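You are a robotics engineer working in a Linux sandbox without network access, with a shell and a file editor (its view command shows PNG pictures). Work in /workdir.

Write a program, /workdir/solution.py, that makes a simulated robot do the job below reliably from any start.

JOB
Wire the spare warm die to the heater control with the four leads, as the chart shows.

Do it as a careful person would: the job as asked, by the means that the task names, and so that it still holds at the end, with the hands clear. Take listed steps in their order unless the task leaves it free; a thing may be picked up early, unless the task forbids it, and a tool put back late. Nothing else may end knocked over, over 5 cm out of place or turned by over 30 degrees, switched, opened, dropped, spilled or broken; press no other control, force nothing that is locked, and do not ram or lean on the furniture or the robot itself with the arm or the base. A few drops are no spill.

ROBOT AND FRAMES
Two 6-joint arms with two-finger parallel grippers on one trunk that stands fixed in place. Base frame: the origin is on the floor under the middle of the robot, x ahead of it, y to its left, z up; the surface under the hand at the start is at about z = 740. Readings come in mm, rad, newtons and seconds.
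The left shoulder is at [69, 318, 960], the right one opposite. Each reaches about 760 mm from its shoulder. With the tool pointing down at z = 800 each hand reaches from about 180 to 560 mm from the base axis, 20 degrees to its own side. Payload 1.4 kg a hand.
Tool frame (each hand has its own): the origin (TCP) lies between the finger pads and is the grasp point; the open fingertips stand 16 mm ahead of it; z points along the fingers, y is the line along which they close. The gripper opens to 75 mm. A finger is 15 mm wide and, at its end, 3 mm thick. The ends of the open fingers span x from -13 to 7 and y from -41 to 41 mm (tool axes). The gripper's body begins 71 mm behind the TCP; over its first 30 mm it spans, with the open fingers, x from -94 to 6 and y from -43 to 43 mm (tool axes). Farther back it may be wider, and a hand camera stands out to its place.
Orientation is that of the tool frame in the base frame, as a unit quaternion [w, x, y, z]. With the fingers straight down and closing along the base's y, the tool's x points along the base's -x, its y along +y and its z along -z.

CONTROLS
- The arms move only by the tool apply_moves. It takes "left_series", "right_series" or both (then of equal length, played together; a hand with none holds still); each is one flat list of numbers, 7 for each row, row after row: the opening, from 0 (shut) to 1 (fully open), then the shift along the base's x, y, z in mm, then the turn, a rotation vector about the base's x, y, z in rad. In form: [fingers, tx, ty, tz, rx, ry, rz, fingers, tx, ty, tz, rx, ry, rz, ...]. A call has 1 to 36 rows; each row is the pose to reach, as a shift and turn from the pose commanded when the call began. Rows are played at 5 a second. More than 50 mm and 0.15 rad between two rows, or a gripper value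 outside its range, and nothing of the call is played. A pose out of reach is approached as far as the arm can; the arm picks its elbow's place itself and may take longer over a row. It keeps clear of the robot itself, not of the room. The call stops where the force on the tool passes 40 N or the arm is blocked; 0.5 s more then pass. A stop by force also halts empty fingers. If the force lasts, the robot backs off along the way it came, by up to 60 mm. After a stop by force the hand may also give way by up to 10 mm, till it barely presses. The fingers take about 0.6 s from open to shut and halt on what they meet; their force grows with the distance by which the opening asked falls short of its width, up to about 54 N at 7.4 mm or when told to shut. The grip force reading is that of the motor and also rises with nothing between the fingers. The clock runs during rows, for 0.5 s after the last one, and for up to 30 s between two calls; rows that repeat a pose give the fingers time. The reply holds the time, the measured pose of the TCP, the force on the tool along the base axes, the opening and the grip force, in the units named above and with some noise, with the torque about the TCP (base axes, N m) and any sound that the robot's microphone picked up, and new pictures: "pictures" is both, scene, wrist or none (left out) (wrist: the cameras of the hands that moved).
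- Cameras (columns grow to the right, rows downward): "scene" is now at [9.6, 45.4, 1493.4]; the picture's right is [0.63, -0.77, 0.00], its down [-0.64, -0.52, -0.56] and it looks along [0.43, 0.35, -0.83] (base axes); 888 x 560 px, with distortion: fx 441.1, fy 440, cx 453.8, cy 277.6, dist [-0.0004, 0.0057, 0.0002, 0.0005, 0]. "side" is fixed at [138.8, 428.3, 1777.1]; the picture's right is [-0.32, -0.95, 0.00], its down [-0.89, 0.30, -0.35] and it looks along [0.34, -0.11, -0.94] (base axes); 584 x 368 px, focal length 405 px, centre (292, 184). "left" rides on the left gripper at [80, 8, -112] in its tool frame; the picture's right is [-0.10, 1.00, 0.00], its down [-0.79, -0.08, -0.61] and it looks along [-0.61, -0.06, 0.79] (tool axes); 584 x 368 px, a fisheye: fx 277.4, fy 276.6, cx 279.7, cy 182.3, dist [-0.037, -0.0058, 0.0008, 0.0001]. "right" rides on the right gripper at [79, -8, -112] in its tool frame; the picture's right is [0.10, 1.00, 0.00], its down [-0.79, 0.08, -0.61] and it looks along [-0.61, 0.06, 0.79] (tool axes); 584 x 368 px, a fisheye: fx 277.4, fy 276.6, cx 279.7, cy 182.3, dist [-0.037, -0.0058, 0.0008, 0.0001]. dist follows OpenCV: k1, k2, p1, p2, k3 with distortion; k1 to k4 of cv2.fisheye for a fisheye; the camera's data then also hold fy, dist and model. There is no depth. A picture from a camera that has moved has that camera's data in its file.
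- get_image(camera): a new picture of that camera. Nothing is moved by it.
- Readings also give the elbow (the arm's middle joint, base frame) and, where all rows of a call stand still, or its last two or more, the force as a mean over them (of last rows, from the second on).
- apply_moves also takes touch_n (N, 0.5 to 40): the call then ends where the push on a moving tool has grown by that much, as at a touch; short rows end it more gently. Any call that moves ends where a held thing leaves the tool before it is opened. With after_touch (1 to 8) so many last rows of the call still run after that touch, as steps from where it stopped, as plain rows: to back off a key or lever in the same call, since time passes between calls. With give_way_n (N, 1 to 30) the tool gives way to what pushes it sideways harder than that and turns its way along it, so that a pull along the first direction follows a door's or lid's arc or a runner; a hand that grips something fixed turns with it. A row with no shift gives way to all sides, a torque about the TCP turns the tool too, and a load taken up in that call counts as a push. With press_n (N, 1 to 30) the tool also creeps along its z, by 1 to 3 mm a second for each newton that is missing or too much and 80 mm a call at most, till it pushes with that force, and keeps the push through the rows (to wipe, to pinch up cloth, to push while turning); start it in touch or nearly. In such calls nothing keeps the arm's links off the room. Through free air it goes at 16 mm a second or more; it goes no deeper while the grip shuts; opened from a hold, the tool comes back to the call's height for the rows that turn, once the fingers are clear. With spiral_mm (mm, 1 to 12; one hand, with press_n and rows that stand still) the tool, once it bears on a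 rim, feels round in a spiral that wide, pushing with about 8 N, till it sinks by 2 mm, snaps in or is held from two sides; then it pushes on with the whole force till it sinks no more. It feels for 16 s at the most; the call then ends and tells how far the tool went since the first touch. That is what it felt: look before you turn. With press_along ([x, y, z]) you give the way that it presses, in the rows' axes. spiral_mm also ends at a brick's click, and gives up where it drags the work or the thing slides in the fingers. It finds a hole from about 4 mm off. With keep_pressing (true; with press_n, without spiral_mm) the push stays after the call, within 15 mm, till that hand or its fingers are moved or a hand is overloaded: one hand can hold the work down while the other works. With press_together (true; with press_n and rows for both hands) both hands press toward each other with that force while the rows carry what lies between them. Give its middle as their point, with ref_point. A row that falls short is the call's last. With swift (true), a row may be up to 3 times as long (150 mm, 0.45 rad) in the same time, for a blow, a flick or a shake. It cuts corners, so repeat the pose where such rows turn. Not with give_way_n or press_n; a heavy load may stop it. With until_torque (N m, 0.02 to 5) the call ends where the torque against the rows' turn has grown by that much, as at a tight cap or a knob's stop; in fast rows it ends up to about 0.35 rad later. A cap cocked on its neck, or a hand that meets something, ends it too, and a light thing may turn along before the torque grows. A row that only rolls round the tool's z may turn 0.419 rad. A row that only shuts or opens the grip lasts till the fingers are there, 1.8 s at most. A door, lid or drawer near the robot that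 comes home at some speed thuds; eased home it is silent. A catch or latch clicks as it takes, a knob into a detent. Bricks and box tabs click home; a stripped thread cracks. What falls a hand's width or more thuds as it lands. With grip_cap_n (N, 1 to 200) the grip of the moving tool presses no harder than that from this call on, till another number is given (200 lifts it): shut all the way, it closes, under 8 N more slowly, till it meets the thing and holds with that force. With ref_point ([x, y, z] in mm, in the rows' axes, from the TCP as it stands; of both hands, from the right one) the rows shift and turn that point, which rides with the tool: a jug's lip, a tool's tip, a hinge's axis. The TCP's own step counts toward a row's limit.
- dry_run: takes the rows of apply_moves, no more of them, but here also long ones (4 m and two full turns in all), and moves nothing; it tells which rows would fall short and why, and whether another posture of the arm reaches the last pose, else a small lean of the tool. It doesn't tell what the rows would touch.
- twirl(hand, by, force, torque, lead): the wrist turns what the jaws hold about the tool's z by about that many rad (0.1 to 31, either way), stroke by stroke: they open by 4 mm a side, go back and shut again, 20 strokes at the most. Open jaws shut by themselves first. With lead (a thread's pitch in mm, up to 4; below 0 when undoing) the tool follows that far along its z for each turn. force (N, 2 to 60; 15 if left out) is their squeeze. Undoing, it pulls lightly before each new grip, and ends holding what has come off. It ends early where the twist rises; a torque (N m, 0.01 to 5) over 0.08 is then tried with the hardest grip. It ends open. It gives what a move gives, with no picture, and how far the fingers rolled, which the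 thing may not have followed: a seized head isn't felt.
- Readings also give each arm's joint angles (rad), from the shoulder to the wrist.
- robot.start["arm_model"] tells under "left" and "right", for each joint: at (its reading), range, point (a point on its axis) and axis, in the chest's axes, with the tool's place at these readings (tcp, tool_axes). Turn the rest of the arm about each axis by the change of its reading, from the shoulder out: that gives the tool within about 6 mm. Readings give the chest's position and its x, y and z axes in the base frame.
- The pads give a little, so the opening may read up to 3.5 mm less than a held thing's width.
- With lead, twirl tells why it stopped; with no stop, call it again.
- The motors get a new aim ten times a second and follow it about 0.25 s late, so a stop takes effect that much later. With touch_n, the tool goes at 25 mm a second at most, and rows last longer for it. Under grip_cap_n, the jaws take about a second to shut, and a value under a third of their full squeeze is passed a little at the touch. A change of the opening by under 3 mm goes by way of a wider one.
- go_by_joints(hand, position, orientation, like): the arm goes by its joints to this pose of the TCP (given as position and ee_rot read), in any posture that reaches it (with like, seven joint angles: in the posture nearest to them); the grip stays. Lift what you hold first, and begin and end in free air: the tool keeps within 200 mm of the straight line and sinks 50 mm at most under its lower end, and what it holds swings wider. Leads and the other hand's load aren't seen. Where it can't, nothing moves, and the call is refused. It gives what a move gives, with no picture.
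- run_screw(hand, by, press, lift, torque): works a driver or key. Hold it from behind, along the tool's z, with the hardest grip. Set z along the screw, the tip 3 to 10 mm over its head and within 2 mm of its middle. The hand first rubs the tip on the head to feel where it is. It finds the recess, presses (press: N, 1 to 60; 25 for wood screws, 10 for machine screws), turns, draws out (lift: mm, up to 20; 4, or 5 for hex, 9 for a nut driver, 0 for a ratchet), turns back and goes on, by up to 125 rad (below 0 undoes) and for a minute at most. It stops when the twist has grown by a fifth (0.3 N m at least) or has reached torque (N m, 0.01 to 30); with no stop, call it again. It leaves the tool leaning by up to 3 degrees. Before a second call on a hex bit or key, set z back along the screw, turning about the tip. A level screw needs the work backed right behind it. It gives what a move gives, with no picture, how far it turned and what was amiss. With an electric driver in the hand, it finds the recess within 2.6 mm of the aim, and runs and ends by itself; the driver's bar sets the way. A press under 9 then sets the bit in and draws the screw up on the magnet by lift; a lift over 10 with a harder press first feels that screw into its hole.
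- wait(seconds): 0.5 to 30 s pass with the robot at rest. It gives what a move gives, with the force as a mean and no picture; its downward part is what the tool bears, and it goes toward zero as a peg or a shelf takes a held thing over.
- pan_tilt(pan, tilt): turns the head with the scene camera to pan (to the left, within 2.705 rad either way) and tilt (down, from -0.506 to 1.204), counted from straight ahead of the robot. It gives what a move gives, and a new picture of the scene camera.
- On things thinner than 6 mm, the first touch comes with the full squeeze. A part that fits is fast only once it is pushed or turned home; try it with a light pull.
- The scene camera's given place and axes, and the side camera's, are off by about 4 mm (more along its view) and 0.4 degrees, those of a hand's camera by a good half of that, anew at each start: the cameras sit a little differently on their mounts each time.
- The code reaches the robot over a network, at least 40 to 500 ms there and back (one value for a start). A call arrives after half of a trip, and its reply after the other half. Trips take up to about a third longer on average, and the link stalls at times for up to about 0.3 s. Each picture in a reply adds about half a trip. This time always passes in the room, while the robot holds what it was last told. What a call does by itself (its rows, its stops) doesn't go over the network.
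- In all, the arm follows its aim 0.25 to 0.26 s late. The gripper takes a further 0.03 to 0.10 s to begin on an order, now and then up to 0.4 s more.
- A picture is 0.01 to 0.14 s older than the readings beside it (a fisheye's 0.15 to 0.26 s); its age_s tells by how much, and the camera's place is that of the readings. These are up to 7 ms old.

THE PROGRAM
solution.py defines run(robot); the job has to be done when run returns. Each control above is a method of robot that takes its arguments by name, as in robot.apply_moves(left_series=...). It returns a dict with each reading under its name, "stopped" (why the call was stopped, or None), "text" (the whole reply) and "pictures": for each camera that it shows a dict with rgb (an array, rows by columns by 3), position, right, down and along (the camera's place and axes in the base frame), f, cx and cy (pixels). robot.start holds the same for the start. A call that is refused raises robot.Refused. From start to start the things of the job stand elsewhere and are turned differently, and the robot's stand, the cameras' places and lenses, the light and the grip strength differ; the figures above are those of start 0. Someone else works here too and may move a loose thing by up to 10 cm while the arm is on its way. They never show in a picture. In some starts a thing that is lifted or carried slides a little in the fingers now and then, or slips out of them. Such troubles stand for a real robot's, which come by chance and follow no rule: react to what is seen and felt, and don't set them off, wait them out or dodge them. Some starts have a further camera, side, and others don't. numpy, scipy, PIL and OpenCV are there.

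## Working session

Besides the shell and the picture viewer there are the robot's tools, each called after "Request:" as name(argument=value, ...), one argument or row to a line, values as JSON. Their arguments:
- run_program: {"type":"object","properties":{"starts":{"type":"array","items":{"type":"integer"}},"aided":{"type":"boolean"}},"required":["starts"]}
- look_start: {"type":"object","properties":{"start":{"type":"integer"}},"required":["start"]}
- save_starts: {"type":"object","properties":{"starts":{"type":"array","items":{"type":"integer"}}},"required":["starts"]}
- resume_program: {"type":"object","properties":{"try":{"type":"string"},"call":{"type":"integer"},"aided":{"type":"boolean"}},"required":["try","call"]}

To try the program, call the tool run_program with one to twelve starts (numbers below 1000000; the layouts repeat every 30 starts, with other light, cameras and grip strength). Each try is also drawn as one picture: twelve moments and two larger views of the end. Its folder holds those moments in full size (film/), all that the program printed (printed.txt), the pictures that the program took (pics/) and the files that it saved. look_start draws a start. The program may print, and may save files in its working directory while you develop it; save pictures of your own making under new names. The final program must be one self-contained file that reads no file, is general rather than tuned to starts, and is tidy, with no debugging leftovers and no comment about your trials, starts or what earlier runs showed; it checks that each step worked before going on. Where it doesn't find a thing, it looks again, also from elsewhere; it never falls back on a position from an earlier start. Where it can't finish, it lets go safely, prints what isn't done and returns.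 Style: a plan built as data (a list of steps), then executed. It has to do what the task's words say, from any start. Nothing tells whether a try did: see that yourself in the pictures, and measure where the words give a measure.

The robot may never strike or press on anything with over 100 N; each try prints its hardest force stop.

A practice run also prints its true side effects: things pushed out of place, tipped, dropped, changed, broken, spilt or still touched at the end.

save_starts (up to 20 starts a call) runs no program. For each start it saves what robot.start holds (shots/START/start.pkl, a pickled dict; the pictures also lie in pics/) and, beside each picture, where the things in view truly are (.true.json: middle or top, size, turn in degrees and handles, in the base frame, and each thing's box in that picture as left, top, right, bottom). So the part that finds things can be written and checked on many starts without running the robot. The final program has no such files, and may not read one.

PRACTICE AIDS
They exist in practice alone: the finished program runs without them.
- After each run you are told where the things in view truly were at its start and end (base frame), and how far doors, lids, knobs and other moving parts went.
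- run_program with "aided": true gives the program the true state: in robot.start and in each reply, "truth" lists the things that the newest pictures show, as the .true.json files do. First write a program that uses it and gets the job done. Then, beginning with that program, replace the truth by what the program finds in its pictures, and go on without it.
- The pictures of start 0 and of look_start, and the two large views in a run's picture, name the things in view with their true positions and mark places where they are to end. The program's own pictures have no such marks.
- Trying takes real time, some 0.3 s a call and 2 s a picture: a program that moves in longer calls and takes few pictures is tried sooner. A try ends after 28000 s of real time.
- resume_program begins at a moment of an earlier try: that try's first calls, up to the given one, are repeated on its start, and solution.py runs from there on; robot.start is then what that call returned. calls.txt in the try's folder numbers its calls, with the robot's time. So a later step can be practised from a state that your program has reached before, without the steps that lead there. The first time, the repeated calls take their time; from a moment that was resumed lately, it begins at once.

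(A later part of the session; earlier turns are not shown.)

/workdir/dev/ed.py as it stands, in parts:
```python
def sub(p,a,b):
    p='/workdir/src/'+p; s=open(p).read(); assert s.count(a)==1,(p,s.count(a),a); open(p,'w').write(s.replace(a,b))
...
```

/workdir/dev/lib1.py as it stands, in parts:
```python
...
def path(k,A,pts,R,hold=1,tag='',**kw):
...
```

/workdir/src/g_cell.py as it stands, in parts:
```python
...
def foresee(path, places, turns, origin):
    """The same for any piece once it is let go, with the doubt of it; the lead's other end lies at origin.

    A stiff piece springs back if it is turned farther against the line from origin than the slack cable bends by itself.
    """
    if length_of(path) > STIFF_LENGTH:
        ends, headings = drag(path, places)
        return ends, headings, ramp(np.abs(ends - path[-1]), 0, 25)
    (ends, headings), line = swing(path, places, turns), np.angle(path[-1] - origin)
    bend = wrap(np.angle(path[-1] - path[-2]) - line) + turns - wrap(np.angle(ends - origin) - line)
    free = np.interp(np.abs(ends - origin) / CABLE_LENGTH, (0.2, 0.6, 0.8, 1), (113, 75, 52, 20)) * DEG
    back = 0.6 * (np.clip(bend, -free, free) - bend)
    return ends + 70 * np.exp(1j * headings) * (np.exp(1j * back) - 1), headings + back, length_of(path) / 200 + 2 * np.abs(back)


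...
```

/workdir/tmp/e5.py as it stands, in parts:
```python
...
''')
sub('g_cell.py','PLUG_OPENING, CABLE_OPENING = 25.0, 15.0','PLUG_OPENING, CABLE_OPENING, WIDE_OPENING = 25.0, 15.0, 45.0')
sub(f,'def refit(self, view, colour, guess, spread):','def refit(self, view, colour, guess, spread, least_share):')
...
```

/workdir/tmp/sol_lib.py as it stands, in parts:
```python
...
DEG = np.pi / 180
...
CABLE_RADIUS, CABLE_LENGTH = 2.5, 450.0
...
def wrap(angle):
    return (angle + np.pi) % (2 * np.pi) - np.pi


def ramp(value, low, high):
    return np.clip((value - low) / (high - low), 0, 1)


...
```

```bash
cd /workdir; cat src/a_core.py src/d_survey.py
```

```text
"""Wire the spare warm die to the heater control with four leads, as the chart shows.

Lengths are in mm, poses are 4 x 4 matrices or stacks of them. The rig's frame lies on the bench midway between
the two box fronts, x into the boxes, y to the left. A plug's frame lies in the middle of its
body, x along the pin.
"""

import copy
import functools
import itertools
import re

import cv2
import numpy as np
from numpy.linalg import inv as inverse
from scipy import ndimage
from scipy.optimize import least_squares
from scipy.sparse.csgraph import dijkstra
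from scipy.spatial.transform import Rotation

BENCH = 740.0
X, Y, Z = np.eye(3)
DEG = np.pi / 180

# The parts.
SOCKETS = {"H1": 190, "H2": 142, "T1": 94, "T2": 46, "A": -46, "B": -94, "C": -142, "D": -190}
SOCKET_HEIGHT = 45.0
BOX_SIZE = (92.0, 208.0)
BOX_MIDDLE = 118.0
BOX_HEIGHTS = {1: 101.0, -1: 83.0}  # the heater on the left, the die holder on the right
RIG_BOXES = [((0, 14, 0), (92, 223, 101)), ((0, -223, 0), (92, -14, 83)), ((25, -145, 0), (80, -90, 130)), ((-4, -252, 0), (96, 252, 6))]
BENCH_EDGE = -300.0
CHART_BOX = ((110, -330, 0), (450, 330, 330))
BODY = np.array([14.0, 7.0, 7.0])
ROUNDING = 2.0
BOOT = 12.0
CABLE_RADIUS, CABLE_LENGTH = 2.5, 450.0
PIN = {"red": 10.0, "orange": 10.0, "green": 30.0, "blue": 30.0}
HUES = {"red": (-28, 13), "orange": (15, 68), "green": (85, 165), "blue": (178, 252)}
VIVID = {"red": 0.36, "orange": 0.36, "green": 0.2, "blue": 0.3}  # chroma over brightness that is surely a lead


# ---------------------------------------------------------------- geometry

def turn(vector):
    return Rotation.from_rotvec(vector).as_matrix()


def about(axis, angle):
    return turn(np.multiply.outer(angle, axis))


def turn_vector(rotation):
    return Rotation.from_matrix(rotation[:3, :3]).as_rotvec()


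def pose(place=(0, 0, 0), rotation=np.eye(3)):
    out = np.zeros(max(np.shape(place)[:-1], np.shape(rotation)[:-2]) + (4, 4))
    out[..., :3, :3], out[..., :3, 3], out[..., 3, 3] = rotation, place, 1
    return out


def flat_pose(x, y, z, yaw):
    return pose(np.stack(np.broadcast_arrays(x, y, z), axis=-1), about(Z, yaw))


def small_pose(step):
    return pose(step[:3], turn(step[3:6]))


def carry(frame, points):
    origin = frame[..., :3, 3] if np.ndim(points) == 1 else frame[..., None, :3, 3]
    return np.asarray(points, float) @ frame[..., :3, :3].swapaxes(-1, -2) + origin


def shifted(frame, shift):
    return pose(frame[..., :3, 3] + shift, frame[..., :3, :3])


def difference(frame, other):
    """The shift and the turn that lead from other to frame."""
    return frame[:3, 3] - other[:3, 3], turn_vector(frame[:3, :3] @ other[:3, :3].T)


def yaw_of(frame):
    return np.arctan2(frame[..., 1, 0], frame[..., 0, 0])


def spot(points):
    """Places on the bench as complex numbers."""
    return points[..., 0] + 1j * points[..., 1]


def length_of(path):
    return np.abs(np.diff(path)).sum()


def wrap(angle):
    return (angle + np.pi) % (2 * np.pi) - np.pi


def ramp(value, low, high):
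    return np.clip((value - low) / (high - low), 0, 1)


def blur(image, sigma):
    return cv2.GaussianBlur(image, (0, 0), sigma)


def sample(image, pixels):
    pixels = np.asarray(pixels, np.float32)
    return cv2.remap(image, pixels[..., 0], pixels[..., 1], cv2.INTER_LINEAR)


def likeness(image, look, noise=3.0):
    """Normalised correlation of look at each place in image; plain areas score low."""
    look = (look - look.mean()) / (look.std() * look.size)
    rows, cols = np.array(image.shape) - look.shape + 1
    mean, square = (cv2.blur(power, look.shape[::-1], anchor=(0, 0))[:rows, :cols] for power in (image, image * image))
    return cv2.matchTemplate(image, look, cv2.TM_CCORR) / np.sqrt(np.maximum(square - mean * mean, 0) + noise ** 2)


def robust_fit(residuals, spread, start=0.0):
    """Parameters that minimise residuals (in sigmas), held near zero by their prior spread."""
    spread = np.asarray(spread, float)

    def cost(change):
        r = residuals(start + change * spread)
        return np.r_[np.sign(r) * np.sqrt(4 * np.log1p(r * r / 4)), start / spread + change]

    return start + least_squares(cost, np.zeros(len(spread)), method="lm", xtol=1e-5, ftol=1e-5).x * spread


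class View:
    """A picture with its lens and the best known pose of its camera."""

    def __init__(self, picture):
        self.rgb = picture["rgb"]
        self.focal = np.array([picture["f"], picture.get("fy", picture["f"])])
        self.centre = np.array([picture["cx"], picture["cy"]])
        self.dist = np.array(picture.get("dist", np.zeros(5)), float)
        self.fisheye = picture.get("model") == "fisheye"
        axes = np.column_stack([picture[key] for key in ("right", "down", "along")])
        self.pose = pose(picture["position"], turn(turn_vector(axes)))
        self.grey = self.rgb.astype(np.float32).mean(axis=2)
        self._colour, self._paints = None, {}

    def project(self, points, camera=None):
        local = carry(inverse(self.pose if camera is None else camera), points)
        k = self.dist
        if self.fisheye:
            radius = np.maximum(np.hypot(local[..., 0], local[..., 1]), 1e-9)
            angle = np.minimum(np.arctan2(radius, local[..., 2]), 1.7)
            a2 = angle * angle
            plane = local[..., :2] * (angle * (1 + a2 * (k[0] + a2 * (k[1] + a2 * (k[2] + a2 * k[3])))) / radius)[..., None]
        else:
            x, y = (np.clip(local[..., i] / np.maximum(local[..., 2], 1), -2, 2) for i in (0, 1))
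            r2 = x * x + y * y
            gain = 1 + r2 * (k[0] + r2 * (k[1] + r2 * k[4]))
            plane = np.stack([x * gain + 2 * k[2] * x * y + k[3] * (r2 + 2 * x * x),
                              y * gain + 2 * k[3] * x * y + k[2] * (r2 + 2 * y * y)], axis=-1)
        return plane * self.focal + self.centre

    def colour(self):
        """Hue, chroma and brightness, with the colour cast taken out."""
        if self._colour is None:
            rgb = blur(self.rgb.astype(np.float32), 0.5)
            top, low = rgb.max(axis=2), rgb.min(axis=2)
            neutral = (top > 70) & (top < 245) & (top - low < 0.27 * top)
            cast = np.median(rgb[neutral] / top[neutral][:, None], axis=0) if neutral.sum() > 200 else np.ones(3)
            washed_out = ramp((top > 250).mean(), 0.2, 0.5)
            rgb = np.minimum(rgb * (cast.max() / cast) ** (1 - washed_out), 255).astype(np.float32)
            a = rgb[..., 0] - (rgb[..., 1] + rgb[..., 2]) / 2
            b = (rgb[..., 1] - rgb[..., 2]) * 0.866
            self._colour = np.arctan2(b, a) / DEG, np.hypot(a, b), rgb.max(axis=2)
        return self._colour

    def tint(self, colour):
        """Chroma where the hue is that of this lead, else zero."""
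        hue, chroma, _ = self.colour()
        low, high = HUES[colour]
        off = np.abs((hue - (low + high) / 2 + 180) % 360 - 180)
        return (chroma * ramp((high - low) / 2 - off, -2, 3)).astype(np.float32)

    def paint(self, colour):
        """How surely (0 to 1) each pixel shows this lead."""
        if colour not in self._paints:
            share = self.tint(colour) / (np.minimum(self.colour()[2], 170) + 18)
            self._paints[colour] = ramp(share / VIVID[colour], 0.36, 1).astype(np.float32)
        return self._paints[colour]


# ---------------------------------------------------------------- the view from above

MAP_HEIGHT = 4.0
HANGING = (0, 135, 290), (41, 13, 0)  # ways along the cable from a seated plug, and how high it hangs there


def bench_map(view, image, height, centre, half_size, scale, yaw=0.0):
    """image straightened onto a level plane, up being along yaw; and the place of each pixel."""
    right, up = grid(*half_size, scale)
    points = carry(flat_pose(*centre[:2], BENCH + height, yaw), np.stack([up, -right, 0 * up], axis=-1))
    return sample(image, view.project(points)), points


def top_looks(scale):
    """The looks of the two box tops: each with its middle in the rig's frame."""
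    right, up = grid(BOX_SIZE[1] / 2 - 3, BOX_SIZE[0] / 2 - 3, scale)
    depth = up + BOX_SIZE[0] / 2
    for side, height in BOX_HEIGHTS.items():
        middle = side * BOX_MIDDLE
        look = sum(ink(name, right - middle + y, depth - 16) for name, y in SOCKETS.items() if side * y > 0)
        if side > 0:
            look = -look - (0.5 + 0.5 * np.cos(right * 2 * np.pi / 10.05)) * (np.abs(right) < 73) * (np.abs(depth - 61) < 22)
        else:
            look = look + 0.25 * (np.abs(right) < 60) * (depth > 32)
        yield np.array([BOX_SIZE[0] / 2, middle, height]), blur(look.astype(np.float32), 1.2 * scale)


def find_rig(view, near):
    """The rig's frame from the looks of the box tops, and how well they match."""
    scale, half = 0.5, np.array([350.0, 350.0])
    looks = list(top_looks(scale))

    def search(centre, half, yaws):
        best = 0.0, pose(centre)
        for yaw in yaws:
            total = 0
            for (middle, look), weight in zip(looks, (0.6, 0.4)):
                margin = np.array(look.shape[::-1]) // 2 / scale
                image, _ = bench_map(view, view.grey, middle[2], centre + about(Z, yaw) @ middle, half + margin, scale, yaw)
                total = total + weight * likeness(image, look, 8)
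            value, offset = peak(total)
            if value > best[0] and offset is not None:
                best = value, flat_pose(*(centre + about(Z, yaw) @ (X * offset[1] - Y * offset[0]) / scale)[:2], BENCH, yaw)
        return best

    value, rig = search(near, half, np.angle(spot(near)) + np.arange(-81, 82, 3) * DEG)
    value, rig = search(rig[:3, 3], half / 25, yaw_of(rig) + np.arange(-3, 3.1, 0.5) * DEG)
    return rig, value


def box_distance(points, boxes):
    """The distance of each point from the nearest of some boxes (low corner, high corner); negative inside."""
    boxes = np.asarray(boxes, float)
    beyond = np.maximum(boxes[:, 0] - points[..., None, :], points[..., None, :] - boxes[:, 1])
    return (np.linalg.norm(np.maximum(beyond, 0), axis=-1) + np.minimum(beyond.max(axis=-1), 0)).min(axis=-1)


def plug_boxes(sockets):
    """Boxes round the plugs in these sockets."""
    return [((-45, SOCKETS[name] - 9, SOCKET_HEIGHT - 10), (0, SOCKETS[name] + 9, SOCKET_HEIGHT + 9)) for name in sockets]


def hidden(view, rig, points, boxes):
    """Which points of the bench lie behind some boxes, as the camera sees it."""
    eye, points = carry(inverse(rig), view.pose[:3, 3]), carry(inverse(rig), points)
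    covered = np.zeros(points.shape[:-1], bool)
    for box in np.array(boxes):
        shares = (box[:, None, None] - eye) / (points - eye + 1e-9)
        covered |= shares.min(axis=0).max(axis=-1) < np.minimum(shares.max(axis=0).min(axis=-1), 1)
    return covered


def cable_points(paint, points, scale, spacing):
    """Places along the middle of the cable in a straightened map, and the cable's yaw at each."""
    smooth, radius = blur(paint, 1.5 * scale), round(9 * scale)
    free = np.pad(np.ones((len(paint) - 2 * radius, paint.shape[1] - 2 * radius), np.uint8), radius)
    rows, cols = np.nonzero(smooth > 0.3)
    disc = np.hypot(*grid(radius, radius, 1)) <= radius
    found = []
    for index in np.argsort(-smooth[rows, cols]):
        row, col = rows[index], cols[index]
        if free[row, col]:
            cv2.circle(free, (int(col), int(row)), round(spacing * scale), 0, -1)
            window = np.s_[row - radius:row + radius + 1, col - radius:col + radius + 1]
            near, weights = points[window][disc][:, :2], paint[window][disc] ** 2 + 1e-6
            spreads, axes = np.linalg.eigh(np.cov(near.T, aweights=weights))
            if spreads[0] < 0.4 * spreads[1]:
                across = axes[:, 0] @ (np.average(near, axis=0, weights=weights) - points[row, col, :2])
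                found.append((*(points[row, col, :2] + across * axes[:, 0]), np.arctan2(axes[1, 1], axes[0, 1])))
    return np.reshape(found, (-1, 3))


class Lead:
    """What a picture shows of a lead on the bench: its loose plugs, and (x, y, yaw) along its cable."""

    def __init__(self, view, colour, paint, points, scale, anchors):
        thick = blur(paint, 5 * scale)
        tops = np.argwhere((thick > 0.55) & (thick == cv2.dilate(thick, np.ones((round(30 * scale),) * 2))))
        found = [search_plug(view, colour, np.r_[points[row, col, :2], BENCH + BODY[2]], 7.5, np.arange(0, 360, 15) * DEG) for row, col in tops[:12]]
        self.plugs = []
        for plug, score in sorted(found, key=lambda item: -item[1]):
            if score > 0.9 and len(self.plugs + anchors) < 2 and all(np.linalg.norm(plug[:2, 3] - other[:2, 3]) > 20 for other in self.plugs):
                self.plugs.append(plug)
        self.cable = cable_points(paint, points, scale, 9)
        for plug in self.plugs:
            self.cable = self.cable[np.linalg.norm(self.cable[:, :2] - plug[:2, 3], axis=1) > 24]
        self.spots = spot(self.cable)
        self.heights = self.allow_for_hanging(view.pose[:3, 3], anchors)
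        parts = [(self.spots, CABLE_RADIUS + 0.15 * self.heights)]
        for plug in self.plugs:
            for first, last, radius in ((-BODY[0] - BOOT, -BODY[0], 4), (-8, 8, BODY[1]), (BODY[0], BODY[0] + PIN[colour] - 3, 3)):
                parts.append((spot(carry(plug, np.outer(np.linspace(first, last, 4), X))), radius))
        self.outline = np.concatenate([places for places, _ in parts])
        self.radii = np.concatenate([np.full(len(places), radius) for places, radius in parts])

    def allow_for_hanging(self, eye, anchors):
        """Put the cable that hangs from seated plugs where it is, not where it seems to lie. Gives its heights above the bench."""
        heights, drop = np.zeros(len(self.spots)), eye[2] - BENCH - MAP_HEIGHT
        for anchor in anchors:
            seeming = spot(eye) + (anchor - spot(eye)) * drop / (eye[2] - BENCH - SOCKET_HEIGHT)
            heights = np.maximum(heights, np.interp([length_of(path) for path in self.trace(seeming)], *HANGING))
        self.spots += (spot(eye) - self.spots) * heights / drop
        return heights

    def trace(self, origin):
        """For each point of the cable, the places that lead from it to origin."""
        places = np.r_[self.spots, origin]
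        hops = places[:, None] - places
        askew = np.abs(np.sin(np.angle(hops) - np.r_[self.cable[:, 2], 0]))
        askew[:, -1] = 0
        _, before = dijkstra(np.abs(hops) * (1 + np.abs(hops) / 15 + askew + askew.T) + 1e-6, indices=len(places) - 1, return_predecessors=True)
        paths = []
        for index in range(len(self.spots)):
            path = [index]
            while before[path[-1]] >= 0:
                path.append(before[path[-1]])
            paths.append(places[path])
        return paths


def socket_pose(rig, socket, gap=0.0):
    """The pose of a plug in line with a socket, its body this far from the front."""
    return rig @ pose((-gap - BODY[0], SOCKETS[socket], SOCKET_HEIGHT))


def anchor_at(rig, socket):
    """Where the cable leaves a plug in this socket."""
    return spot(carry(socket_pose(rig, socket), -X * (BODY[0] + BOOT)))


def find_plugged(view, rig, socket, colour):
    """How far the body of a plug in this socket stands from the front, and to the left; None if there is no such plug."""
    home = socket_pose(rig, socket)
    plug, score = search_plug(view, colour, carry(home, -10 * X), 15, [yaw_of(rig)])
    plug, _ = fit_plug(view, colour, plug, np.r_[3, 3, 0.01, 0.01, 0.01, 6 * DEG], (2, 1.5, 1.5))
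    ahead, aside, _ = carry(inverse(home), plug[:3, 3])
    debug("gap", socket, round(-ahead, 1), round(aside, 1), round(score, 2))  #D
    return np.array([-ahead, aside]) if score > 0.5 and abs(aside) < 7 and -ahead < PIN[colour] else None


def cable_across(view, rig, socket, colour):
    """The colour of another lead whose cable lies across the socket for this one; None if there is none."""
    right, up = grid(12, 11, 0.5)
    pixels = view.project(carry(rig, np.stack([0 * up - 3, SOCKETS[socket] - right, SOCKET_HEIGHT + up], axis=-1)))
    return next((other for other in PIN if other != colour and sample(blur(view.paint(other), 0.7), pixels).max() > 0.8), None)


def find_leads(view, rig, filled):
    """The leads on the bench, given the sockets that each of them fills."""
    scale, leads = 0.5, {}
    area = carry(rig, (-40, 0, 0)), (585, 265), scale, yaw_of(rig)
    _, points = bench_map(view, view.grey, MAP_HEIGHT, *area)
    seen = ~hidden(view, rig, points, RIG_BOXES[:3] + [CHART_BOX])
    for colour, sockets in filled.items():
        paint = bench_map(view, view.paint(colour), MAP_HEIGHT, *area)[0] * seen * ~hidden(view, rig, points, plug_boxes(sockets))
        leads[colour] = Lead(view, colour, paint, points, scale, [anchor_at(rig, socket) for socket in sockets])
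    return leads
```

```bash
cd /workdir; cat src/f_arm.py src/g_tinsert.py dev/harness.py dev/x6.py
```

```text
# ---------------------------------------------------------------- moving

class Setback(Exception):
    """A step did not work out; the text says why."""


class Arm:
    """One arm, moved in true poses: the errors of its joints and camera mount are learnt from pictures."""

    # How far off they may be: the joints' zeros, the arm's foot, and the shift and turn of the camera's mount.
    ERROR_SPREAD = np.r_[np.array([1, 0.7, 0.7, 2.5, 2.5, 3]) * DEG, 20, 20, 8, [2.5] * 3, [0.3 * DEG] * 3]

    def __init__(self, robot, side):
        self.robot, self.side = robot, side
        self.shoulder = np.array([60.0, 300.0 if side == "left" else -300.0, 960.0])
        self.errors, self.sightings = np.zeros(len(self.ERROR_SPREAD)), []
        self.take(robot.start)
        self.aim, self.opening, self.snapped = self.reading, min(self.width, FULL_OPENING), False

    def take(self, reply):
        w, *axis = reply[f"{self.side}_ee_rot"]
        self.reading = pose(reply[f"{self.side}_position"], Rotation.from_quat([*axis, w]).as_matrix())
        self.width = reply[f"{self.side}_grip_width"]

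    def joints(self, tool):
        return solve_joints(self.shoulder, tool)

    def tool_at(self, joints):
        return chain(self.shoulder, joints)[-1]

    def swings(self, joints, point):
        """How a point of the tool moves as each joint turns."""
        *frames, tool = chain(self.shoulder, joints)
        axes = np.stack([frame[..., :3, :3] @ axis for frame, (_, axis) in zip(frames, LINKS)], axis=-2)
        return np.cross(axes, carry(tool, [point]) - np.stack([frame[..., :3, 3] for frame in frames], axis=-2))

    def joint_errors(self, joints, errors):
        return errors[:6] - JOINT_GIVE * HAND_WEIGHT * self.swings(joints, HAND_MIDDLE)[..., 2]

    def corrected(self, reading, errors):
        joints = self.joints(reading)
        tool = self.tool_at(joints + self.joint_errors(joints, errors)) @ inverse(self.tool_at(joints)) @ reading
        return shifted(tool, errors[6:9])

    def learn(self, view, points, pixels):
        """Refit the errors to all landmarks seen so far."""
        self.sightings.append((view, points, pixels))
        readings, mounts = np.stack([(seen.reading, seen.mount) for seen, _, _ in self.sightings], axis=1)

        def misses(errors):
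            cameras = self.corrected(readings, errors) @ mounts @ small_pose(errors[9:])
            return np.concatenate([(seen.project(known, camera) - found).ravel() for (seen, known, found), camera in zip(self.sightings, cameras)])

        for slack in (10, 1.5) if len(self.sightings) < 4 else (1.5,):
            self.errors = robust_fit(lambda errors: misses(errors) / slack, self.ERROR_SPREAD, self.errors)

    @property
    def tool(self):
        return self.corrected(self.reading, self.errors)

    def read_joints(self, tool):
        """The joints' readings at a true pose."""
        joints = self.joints(shifted(tool, -self.errors[6:9]))
        return joints - self.joint_errors(joints, self.errors)

    def order(self, tool, force=(0, 0, 0), point=(0, 0, 0)):
        """The pose to command so that the soft arm gets to a true pose and pushes with force at a point of the tool."""
        joints = self.read_joints(tool)
        return self.tool_at(joints + self.swings(joints, point) @ force * (1 / JOINT_STIFFNESS + JOINT_GIVE))

    @property
    def loaded_tool(self):
        """The true pose while the arm pushes on something."""
        joints = self.joints(self.reading)
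        give = JOINT_GIVE * JOINT_STIFFNESS * (joints - self.joints(self.aim))
        return self.corrected(self.tool_at(joints + give), self.errors)

    def play(self, orders, opening=None, step=35.0, hold=1, touching=False, look=False, leash=np.inf):
        """Go through commanded poses in short rows, or with a leash until the hand trails by that much. Gives the last reply."""
        if opening is not None:
            self.opening = opening
        poses = [self.aim]
        for goal in orders:
            begin = poses[-1]
            shift, twist = difference(goal, begin)
            count = int(max(np.linalg.norm(shift) / step, np.linalg.norm(twist) / 0.11)) + 1
            poses += [pose(begin[:3, 3] + shift * k / count, turn(twist * k / count) @ begin[:3, :3]) for k in range(1, count + 1)]
        poses = poses[1:] + poses[-1:] * (hold + look)
        while poses:
            count = 20 if leash == np.inf or len(poses) < 5 else 3
            batch, poses = [self.aim] + poses[:count], poses[count:]
            options = {"pictures": "wrist"} if look and not poses else {}
            reply = self.robot.apply_moves(**self.series(batch[1:]), **options)
            self.take(reply)
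            self.snapped |= "snap" in reply["text"]
            self.aim, short = batch[-1], re.search(r"out of reach.*?row (\d+)", reply["text"])
            trail = np.linalg.norm(difference(self.aim, self.reading)[0])
            debug("     trail", round(trail)) if leash < np.inf and trail > 12 else 0  #D
            if reply["stopped"] or trail > (8 if short and not touching else leash):
                self.aim = self.reading
                return reply
            if short and touching:
                self.aim = batch[int(short[1]) - 1]
                return reply
        if not touching:
            shift, twist = difference(self.reading, self.aim)
            self.aim = pose(self.aim[:3, 3] + 0.7 * shift, turn(0.7 * twist) @ self.aim[:3, :3])
        return reply

    def settle(self, goal):
        """Go to a true pose nearby, making up for the joints' friction."""
        order = self.order(goal)
        for _ in range(3):
            self.play([order], step=8, touching=True)
            miss = goal[:3, 3] - self.tool[:3, 3]
            debug("     settle", miss)  #D
            if abs(miss[2]) < 0.8 and np.linalg.norm(miss) < 2.5:
                break
            order = shifted(order, 0.8 * np.clip(miss, -3, 3))

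    def series(self, orders):
        """Commanded poses as the robot takes them."""
        rows = [np.zeros(7)]
        for goal in orders:
            shift, twist = difference(goal, self.aim)
            if twist @ rows[-1][4:] < -1:
                twist *= 1 - 2 * np.pi / np.linalg.norm(twist)
            rows.append(np.r_[self.opening / FULL_OPENING, shift, twist])
        return {f"{self.side}_series": np.ravel(rows[1:]).tolist()}

    def can_follow(self, route):
        """Whether the robot's own body lets the hand go through these true poses."""
        return "short" not in self.robot.dry_run(**self.series(self.order(route)))["text"]

    def view(self, reply=None):
        """What the hand's camera sees, from its true pose."""
        pictures = reply["pictures"] if reply and self.side in reply["pictures"] else self.robot.get_image(camera=self.side)["pictures"]
        view = View(pictures[self.side])
        view.reading, view.mount = self.reading, inverse(self.reading) @ view.pose
        view.pose = self.tool @ view.mount @ small_pose(self.errors[9:])
        return view

    def sweep(self, begin, end):
        """Poses from about begin to about end, with all joints turning evenly and within their ranges."""
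        first, last = (np.clip(self.read_joints(tool), *(JOINT_RANGES + (0.06, -0.06)).T) for tool in (begin, end))
        count = min(int(np.abs(last - first).max() / 0.1) + 2, 30)
        return self.corrected(self.tool_at(np.linspace(first, last, count)), self.errors)


# ---------------------------------------------------------------- a plug at its socket

class Insertion:
    """A held plug that is moved along the line of its socket, by feel."""

    def __init__(self, arm, approach, rig, held):
        self.arm, self.approach, self.rig, self.held = arm, approach, rig, held
        self.steer, arm.snapped = np.zeros(3), False

    def place(self):
        """Of the pin's tip, from where it belongs."""
        tip = self.approach.tip
        return carry(inverse(socket_pose(self.rig, self.approach.socket)) @ self.arm.loaded_tool @ self.held, tip) - tip

    def depth(self):
        return self.approach.pin + self.place()[0]

    def push(self, onward, force):
        """Send the plug this much farther, with this force behind it. Gives the way gained."""
        arm, before = self.arm, self.place()[0]
        goal = self.approach.plug(self.rig @ pose(self.steer), max(-before - onward, -3)) @ inverse(self.held)
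        reply = arm.play([arm.order(goal, self.rig[:3, 0] * force, carry(self.held, self.approach.tip))], step=9, touching=True)
        debug("      push", force, self.place(), self.steer[1:], true_plug(self.approach.colour, arm.tool[:3, 3]))  #D
        if "out of reach" in reply["text"] and not arm.snapped:
            raise Setback("the robot's own body is in the way")
        if not arm.opening and not arm.snapped and not PLUG_WIDTHS[0] < arm.width < DIAGONAL_WIDTH:
            raise Setback("the plug has slipped in the fingers")
        return self.place()[0] - before

    def press(self, force, limit):
        """Push, ever harder where the plug sticks, until it snaps. Tells whether the pin is so far in that the plug may be let go."""
        for _ in range(40):
            depth = self.depth()
            if self.arm.snapped or force > (limit if depth > 5 or self.approach.pin < 15 else 8):
                break
            if depth < 8:
                self.steer[1:] = np.clip(self.steer[1:] - 0.6 * self.place()[1:], -7, 7)
            gain = self.push(4, force)
            force = max(0, force + (3 if gain < 1.5 else -2 if gain > 5 else 0))
        if self.arm.snapped:
            self.push(3, min(force + 2, 15))
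            self.push(-2, 0)
            return True
        self.steer[1:] = 0
        self.push(0, 0)
        return depth > max(5, self.approach.pin / 2)

    def regrip(self):
        """Let the plug straighten in its socket, and take it again farther back."""
        arm, back = self.arm, np.clip(19 + inverse(self.held)[0, 3], 0, 4)
        debug("     REGRIP", back)  #D
        arm.play([arm.aim], opening=arm.width + 7, hold=2, touching=True)
        self.held = self.held @ pose(back * X)
        self.push(-back, 0)
        arm.play([arm.aim], opening=0, hold=4, touching=True)

    def seat(self, limits):
        """Press with each limit of force in turn until the plug snaps. Tells whether its pin has got in."""
        entered = self.press(0, limits[0])
        for limit in limits[1:]:
            if entered and not self.arm.snapped:
                self.regrip()
                self.press(6, limit)
        return entered

    def withdraw(self, limit):
        """Draw the plug out with this force at most. Tells whether it came."""
        force = 0
        for _ in range(25):
            if self.depth() < self.approach.pin - self.approach.standoff + 3 or force > limit:
                break
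            force = force + 3 if self.push(-6, -force) > -1.5 else force / 2
        return self.depth() < -3




# ================= dev harness
import pickle as _pickle, time as _time, traceback as _tb
np.set_printoptions(precision=1, suppress=True, linewidth=170, legacy='1.25')
_DBG = None
def debug(*a):
    if _DBG: _print(f'[{SPY.n}]', *a, file=_DBG, flush=True)
_print = print
def print(*a):
    debug('PRINT', *a); _LAST[:] = a
    if LOUD: _print(*a)
_LAST = []; LOUD = globals().get('LOUD', False); CAP = globals().get('CAP', 1000)
class _Cap(BaseException): pass
def restore(robot, run, upto):
    f = open(f'/workdir/runs/{run}/log.pkl', 'rb'); st = None
    while True:
        try: n, t, d = _pickle.load(f)
        except EOFError: break
        if n > upto: break
        if t == 'survey': st = d
    job = Job(robot); job.rig, errors, seated, failures, job.wiring = st
    job.arm = job.arms[0]; job.arm.errors = errors; job.plan = Planner(job.arm, job.rig, job.wiring); job.plan.seated = seated; job.plan.tried = failures
    job.plan.approaches = {k: job.plan.best_approach(c, k) for c in job.wiring for k in job.wiring[c]}
    return job
def true_plug(colour, near):
    t = [t for t in SPY.truth or [] if t['name'] == colour + ' plug']
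    if not t: return ''
    t = min(t, key=lambda t: np.linalg.norm(np.array(t['centre']) - near)); return t['centre'], t['tilt']
def _local(job, T): return np.r_[carry(inverse(job.rig), T[:3, 3])[:2], wrap(yaw_of(T) - yaw_of(job.rig)) / DEG].round()
def describe(job, grip, goal):
    style = 'style', round(grip.hold[0] / DEG), round(grip.roll / DEG), round(grip.yaw / DEG), 'HIGH' * (grip.rise > 0)
    if goal in SOCKETS: debug('  PLUG', grip.colour, _local(job, grip.target), '->', goal, *style, grip.info)
    else: debug('  MOVEPLUG' if grip.on_plug else '  CABLE', grip.colour, _local(job, grip.target), '->', _local(job, goal.target), 'expect', *[_local(job, lying(*e, 0)) for e in goal.expected], *style, grip.info, 'plugs', [_local(job, p) for p in job.plan.leads[grip.colour].plugs])
class _Spy:
    def __init__(s, robot):
        s._r = robot; s.start = robot.start; s.Refused = robot.Refused; s.n = 0; s.truth = robot.start.get('truth'); s.t = 0
        s.f = open('log.pkl', 'wb'); s.note('start', robot.start)
    def note(s, tag, data):
        _pickle.dump((s.n, tag, data), s.f); s.f.flush()
    def __getattr__(s, name):
        def call(**kw):
            if s.n > CAP: raise _Cap()
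            r = getattr(s._r, name)(**kw); s.n += 1; s.t = r.get('time_s', s.t)
            if r.get('truth'): s.truth = r['truth']
            s.note(name, (kw, r))
            if r.get('stopped'): debug('   !! stopped', r['stopped'])
            for line in r['text'].split('\n'):
                if name != 'dry_run' and ('heard' in line or 'short' in line or 'left the' in line): debug('   ..', line[:200])
            return r
        return call
_run = run
def run(robot):
    global SPY, _DBG
    SPY = _Spy(robot); _DBG = open('debug.txt', 'w')
    try: _run(SPY)
    except _Cap: _LAST[:] = ['CAPPED']
    except Exception: debug(_tb.format_exc()); raise
    finally: _print(*_LAST * (not LOUD), 'calls', SPY.n, 'cpu %.0f' % _time.process_time())
LOUD = False; CAP = 90
def run(robot):
    job = restore(robot, '036_start114', 255)
    execute(robot, [("red", job.connect, ("red", 1.6))] + [("let go", job.let_go, ()), ("take the hand away", job.park, ())])
    print(job.plan.seated, job.unsure)
```

```bash
cd /workdir; cat > tmp/e.py <<'EOF'
from ed import *
sub('g_cell.py', '''    A stiff piece springs back if it is turned farther against the line from origin than the slack cable bends by itself.
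''', '''    A stiff piece springs back if it is turned farther against the line from origin than the slack cable bends by itself,
    or if it is turned straight while the cable is wound.
''')
sub('g_cell.py', '''    bend = wrap(np.angle(path[-1] - path[-2]) - line) + turns - wrap(np.angle(ends - origin) - line)
    free = np.interp(np.abs(ends - origin) / CABLE_LENGTH, (0.2, 0.6, 0.8, 1), (113, 75, 52, 20)) * DEG
    back = 0.6 * (np.clip(bend, -free, free) - bend)
''', '''    wound = wrap(np.angle(path[-1] - path[-2]) - line)
    bend = wound + turns - wrap(np.angle(ends - origin) - line)
    free = np.interp(np.abs(ends - origin) / CABLE_LENGTH, (0.2, 0.6, 0.8, 1), (113, 75, 52, 20)) * DEG
    least = ramp(np.array([wound, -wound]), 65 * DEG, 110 * DEG)[:, None] * (2 * free - 40 * DEG) - free
    back = 0.55 * (np.clip(bend, least[0], -least[1]) - bend)
''')
EOF
PYTHONPATH=dev python3 tmp/e.py; dev/mk.sh; cat dev/replan.py; python3 dev/replan.py 038_start135 446:green
```

```text
built
"""replan.py run n:colour ...: what the present planner would do at logged surveys"""
import sys,time,re; sys.path.insert(0,'/workdir/dev')
from tools import *
S=lib(); DEG=S.DEG; ims=[]; k=.62; half=(400,235); cx=-85
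C={'red':(0,0,255),'orange':(0,160,255),'green':(0,200,0),'blue':(255,80,0)}
args=sys.argv[1:]; jobs=[]
for a in args:
    if ':' in a: jobs[-1][1].append((int(a.split(':')[0]),[c for c in C if c[0]==a.split(':')[1]][0]))
    else: jobs.append((a,[]))
for run,want in jobs:
    p=None
    for n,t,d in entries(run):
        if n>max(want)[0]: break
        if t=='start': st=d
        if t=='pan_tilt': view=S.View(d[1]['pictures']['scene'])
        if t=='survey' and any(n==w[0] for w in want):
            if p is None:
                arm=S.Arm(Fake(st),'left'); arm.errors=d[1]; p=S.Planner(arm,d[0],WIRING); p.approaches={s:p.best_approach(c,s) for c in WIRING for s in WIRING[c]}
            p.daring=float(os.environ.get('DARE',1.6)); p.aimed={c:[0.1]*int(os.environ.get('AIM',0)) for c in C}; p.seated=d[2]; p.leads=S.find_leads(view,p.rig,{c:d[2]&set(WIRING[c]) for c in WIRING})
            for c in [w[1] for w in want if w[0]==n]:
                t0=time.time(); m=p.next_move(c)
                im,_=S.bench_map(view,view.rgb,4,S.carry(p.rig,(cx,0,0)),half,k,S.yaw_of(p.rig)); im=im[:,:,::-1].copy()
                def px(z): l=p.local(z); return int((half[0]-l.imag)*k),int((half[1]-l.real+cx)*k)
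                def hand(g,col): z=S.spot(g.target[:3,3]); cv2.circle(im,px(z),6,col,2); cv2.line(im,px(z),px(z-35*np.exp(1j*(S.yaw_of(g.target)+g.yaw))),(0,0,0),2); return z
                txt='none'
                for L in p.leads.values():
                    for z in L.spots: cv2.circle(im,px(z),1,(0,0,0),-1)
                if m:
                    g,to=m; z=hand(g,C[c]); txt=f"{'PLUG '+to if isinstance(to,str) else 'MOVE' if g.on_plug else 'CABLE'} p{g.hold[0]/DEG:.0f} r{g.roll/DEG:.0f} s{g.yaw/DEG:.0f} {'HIGH'*(g.rise>0)} {g.info[:2]}"
                    if not isinstance(to,str):
                        w=hand(to,(255,255,255)); cv2.arrowedLine(im,px(z),px(w),(255,255,255),1,cv2.LINE_AA,tipLength=.05)
                        for e,h in to.expected: cv2.arrowedLine(im,px(e),px(e+40*np.exp(1j*h)),(255,0,255),2,cv2.LINE_AA,tipLength=.3)
                ims.append(label(im,f'{n} {c[0]} {txt} {time.time()-t0:.0f}s'))
sheet(ims,3)Traceback (most recent call last):
  File "/workdir/dev/replan.py", line 8, in <module>
    if ':' in a: jobs[-1][1].append((int(a.split(':')[0]),[c for c in C if c[0]==a.split(':')[1]][0]))
                                                          ~~~~~~~~~~~~~~~~~~~~~~~~~~~~~~~~~~~~~~~^^^
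IndexError: list index out of range
```

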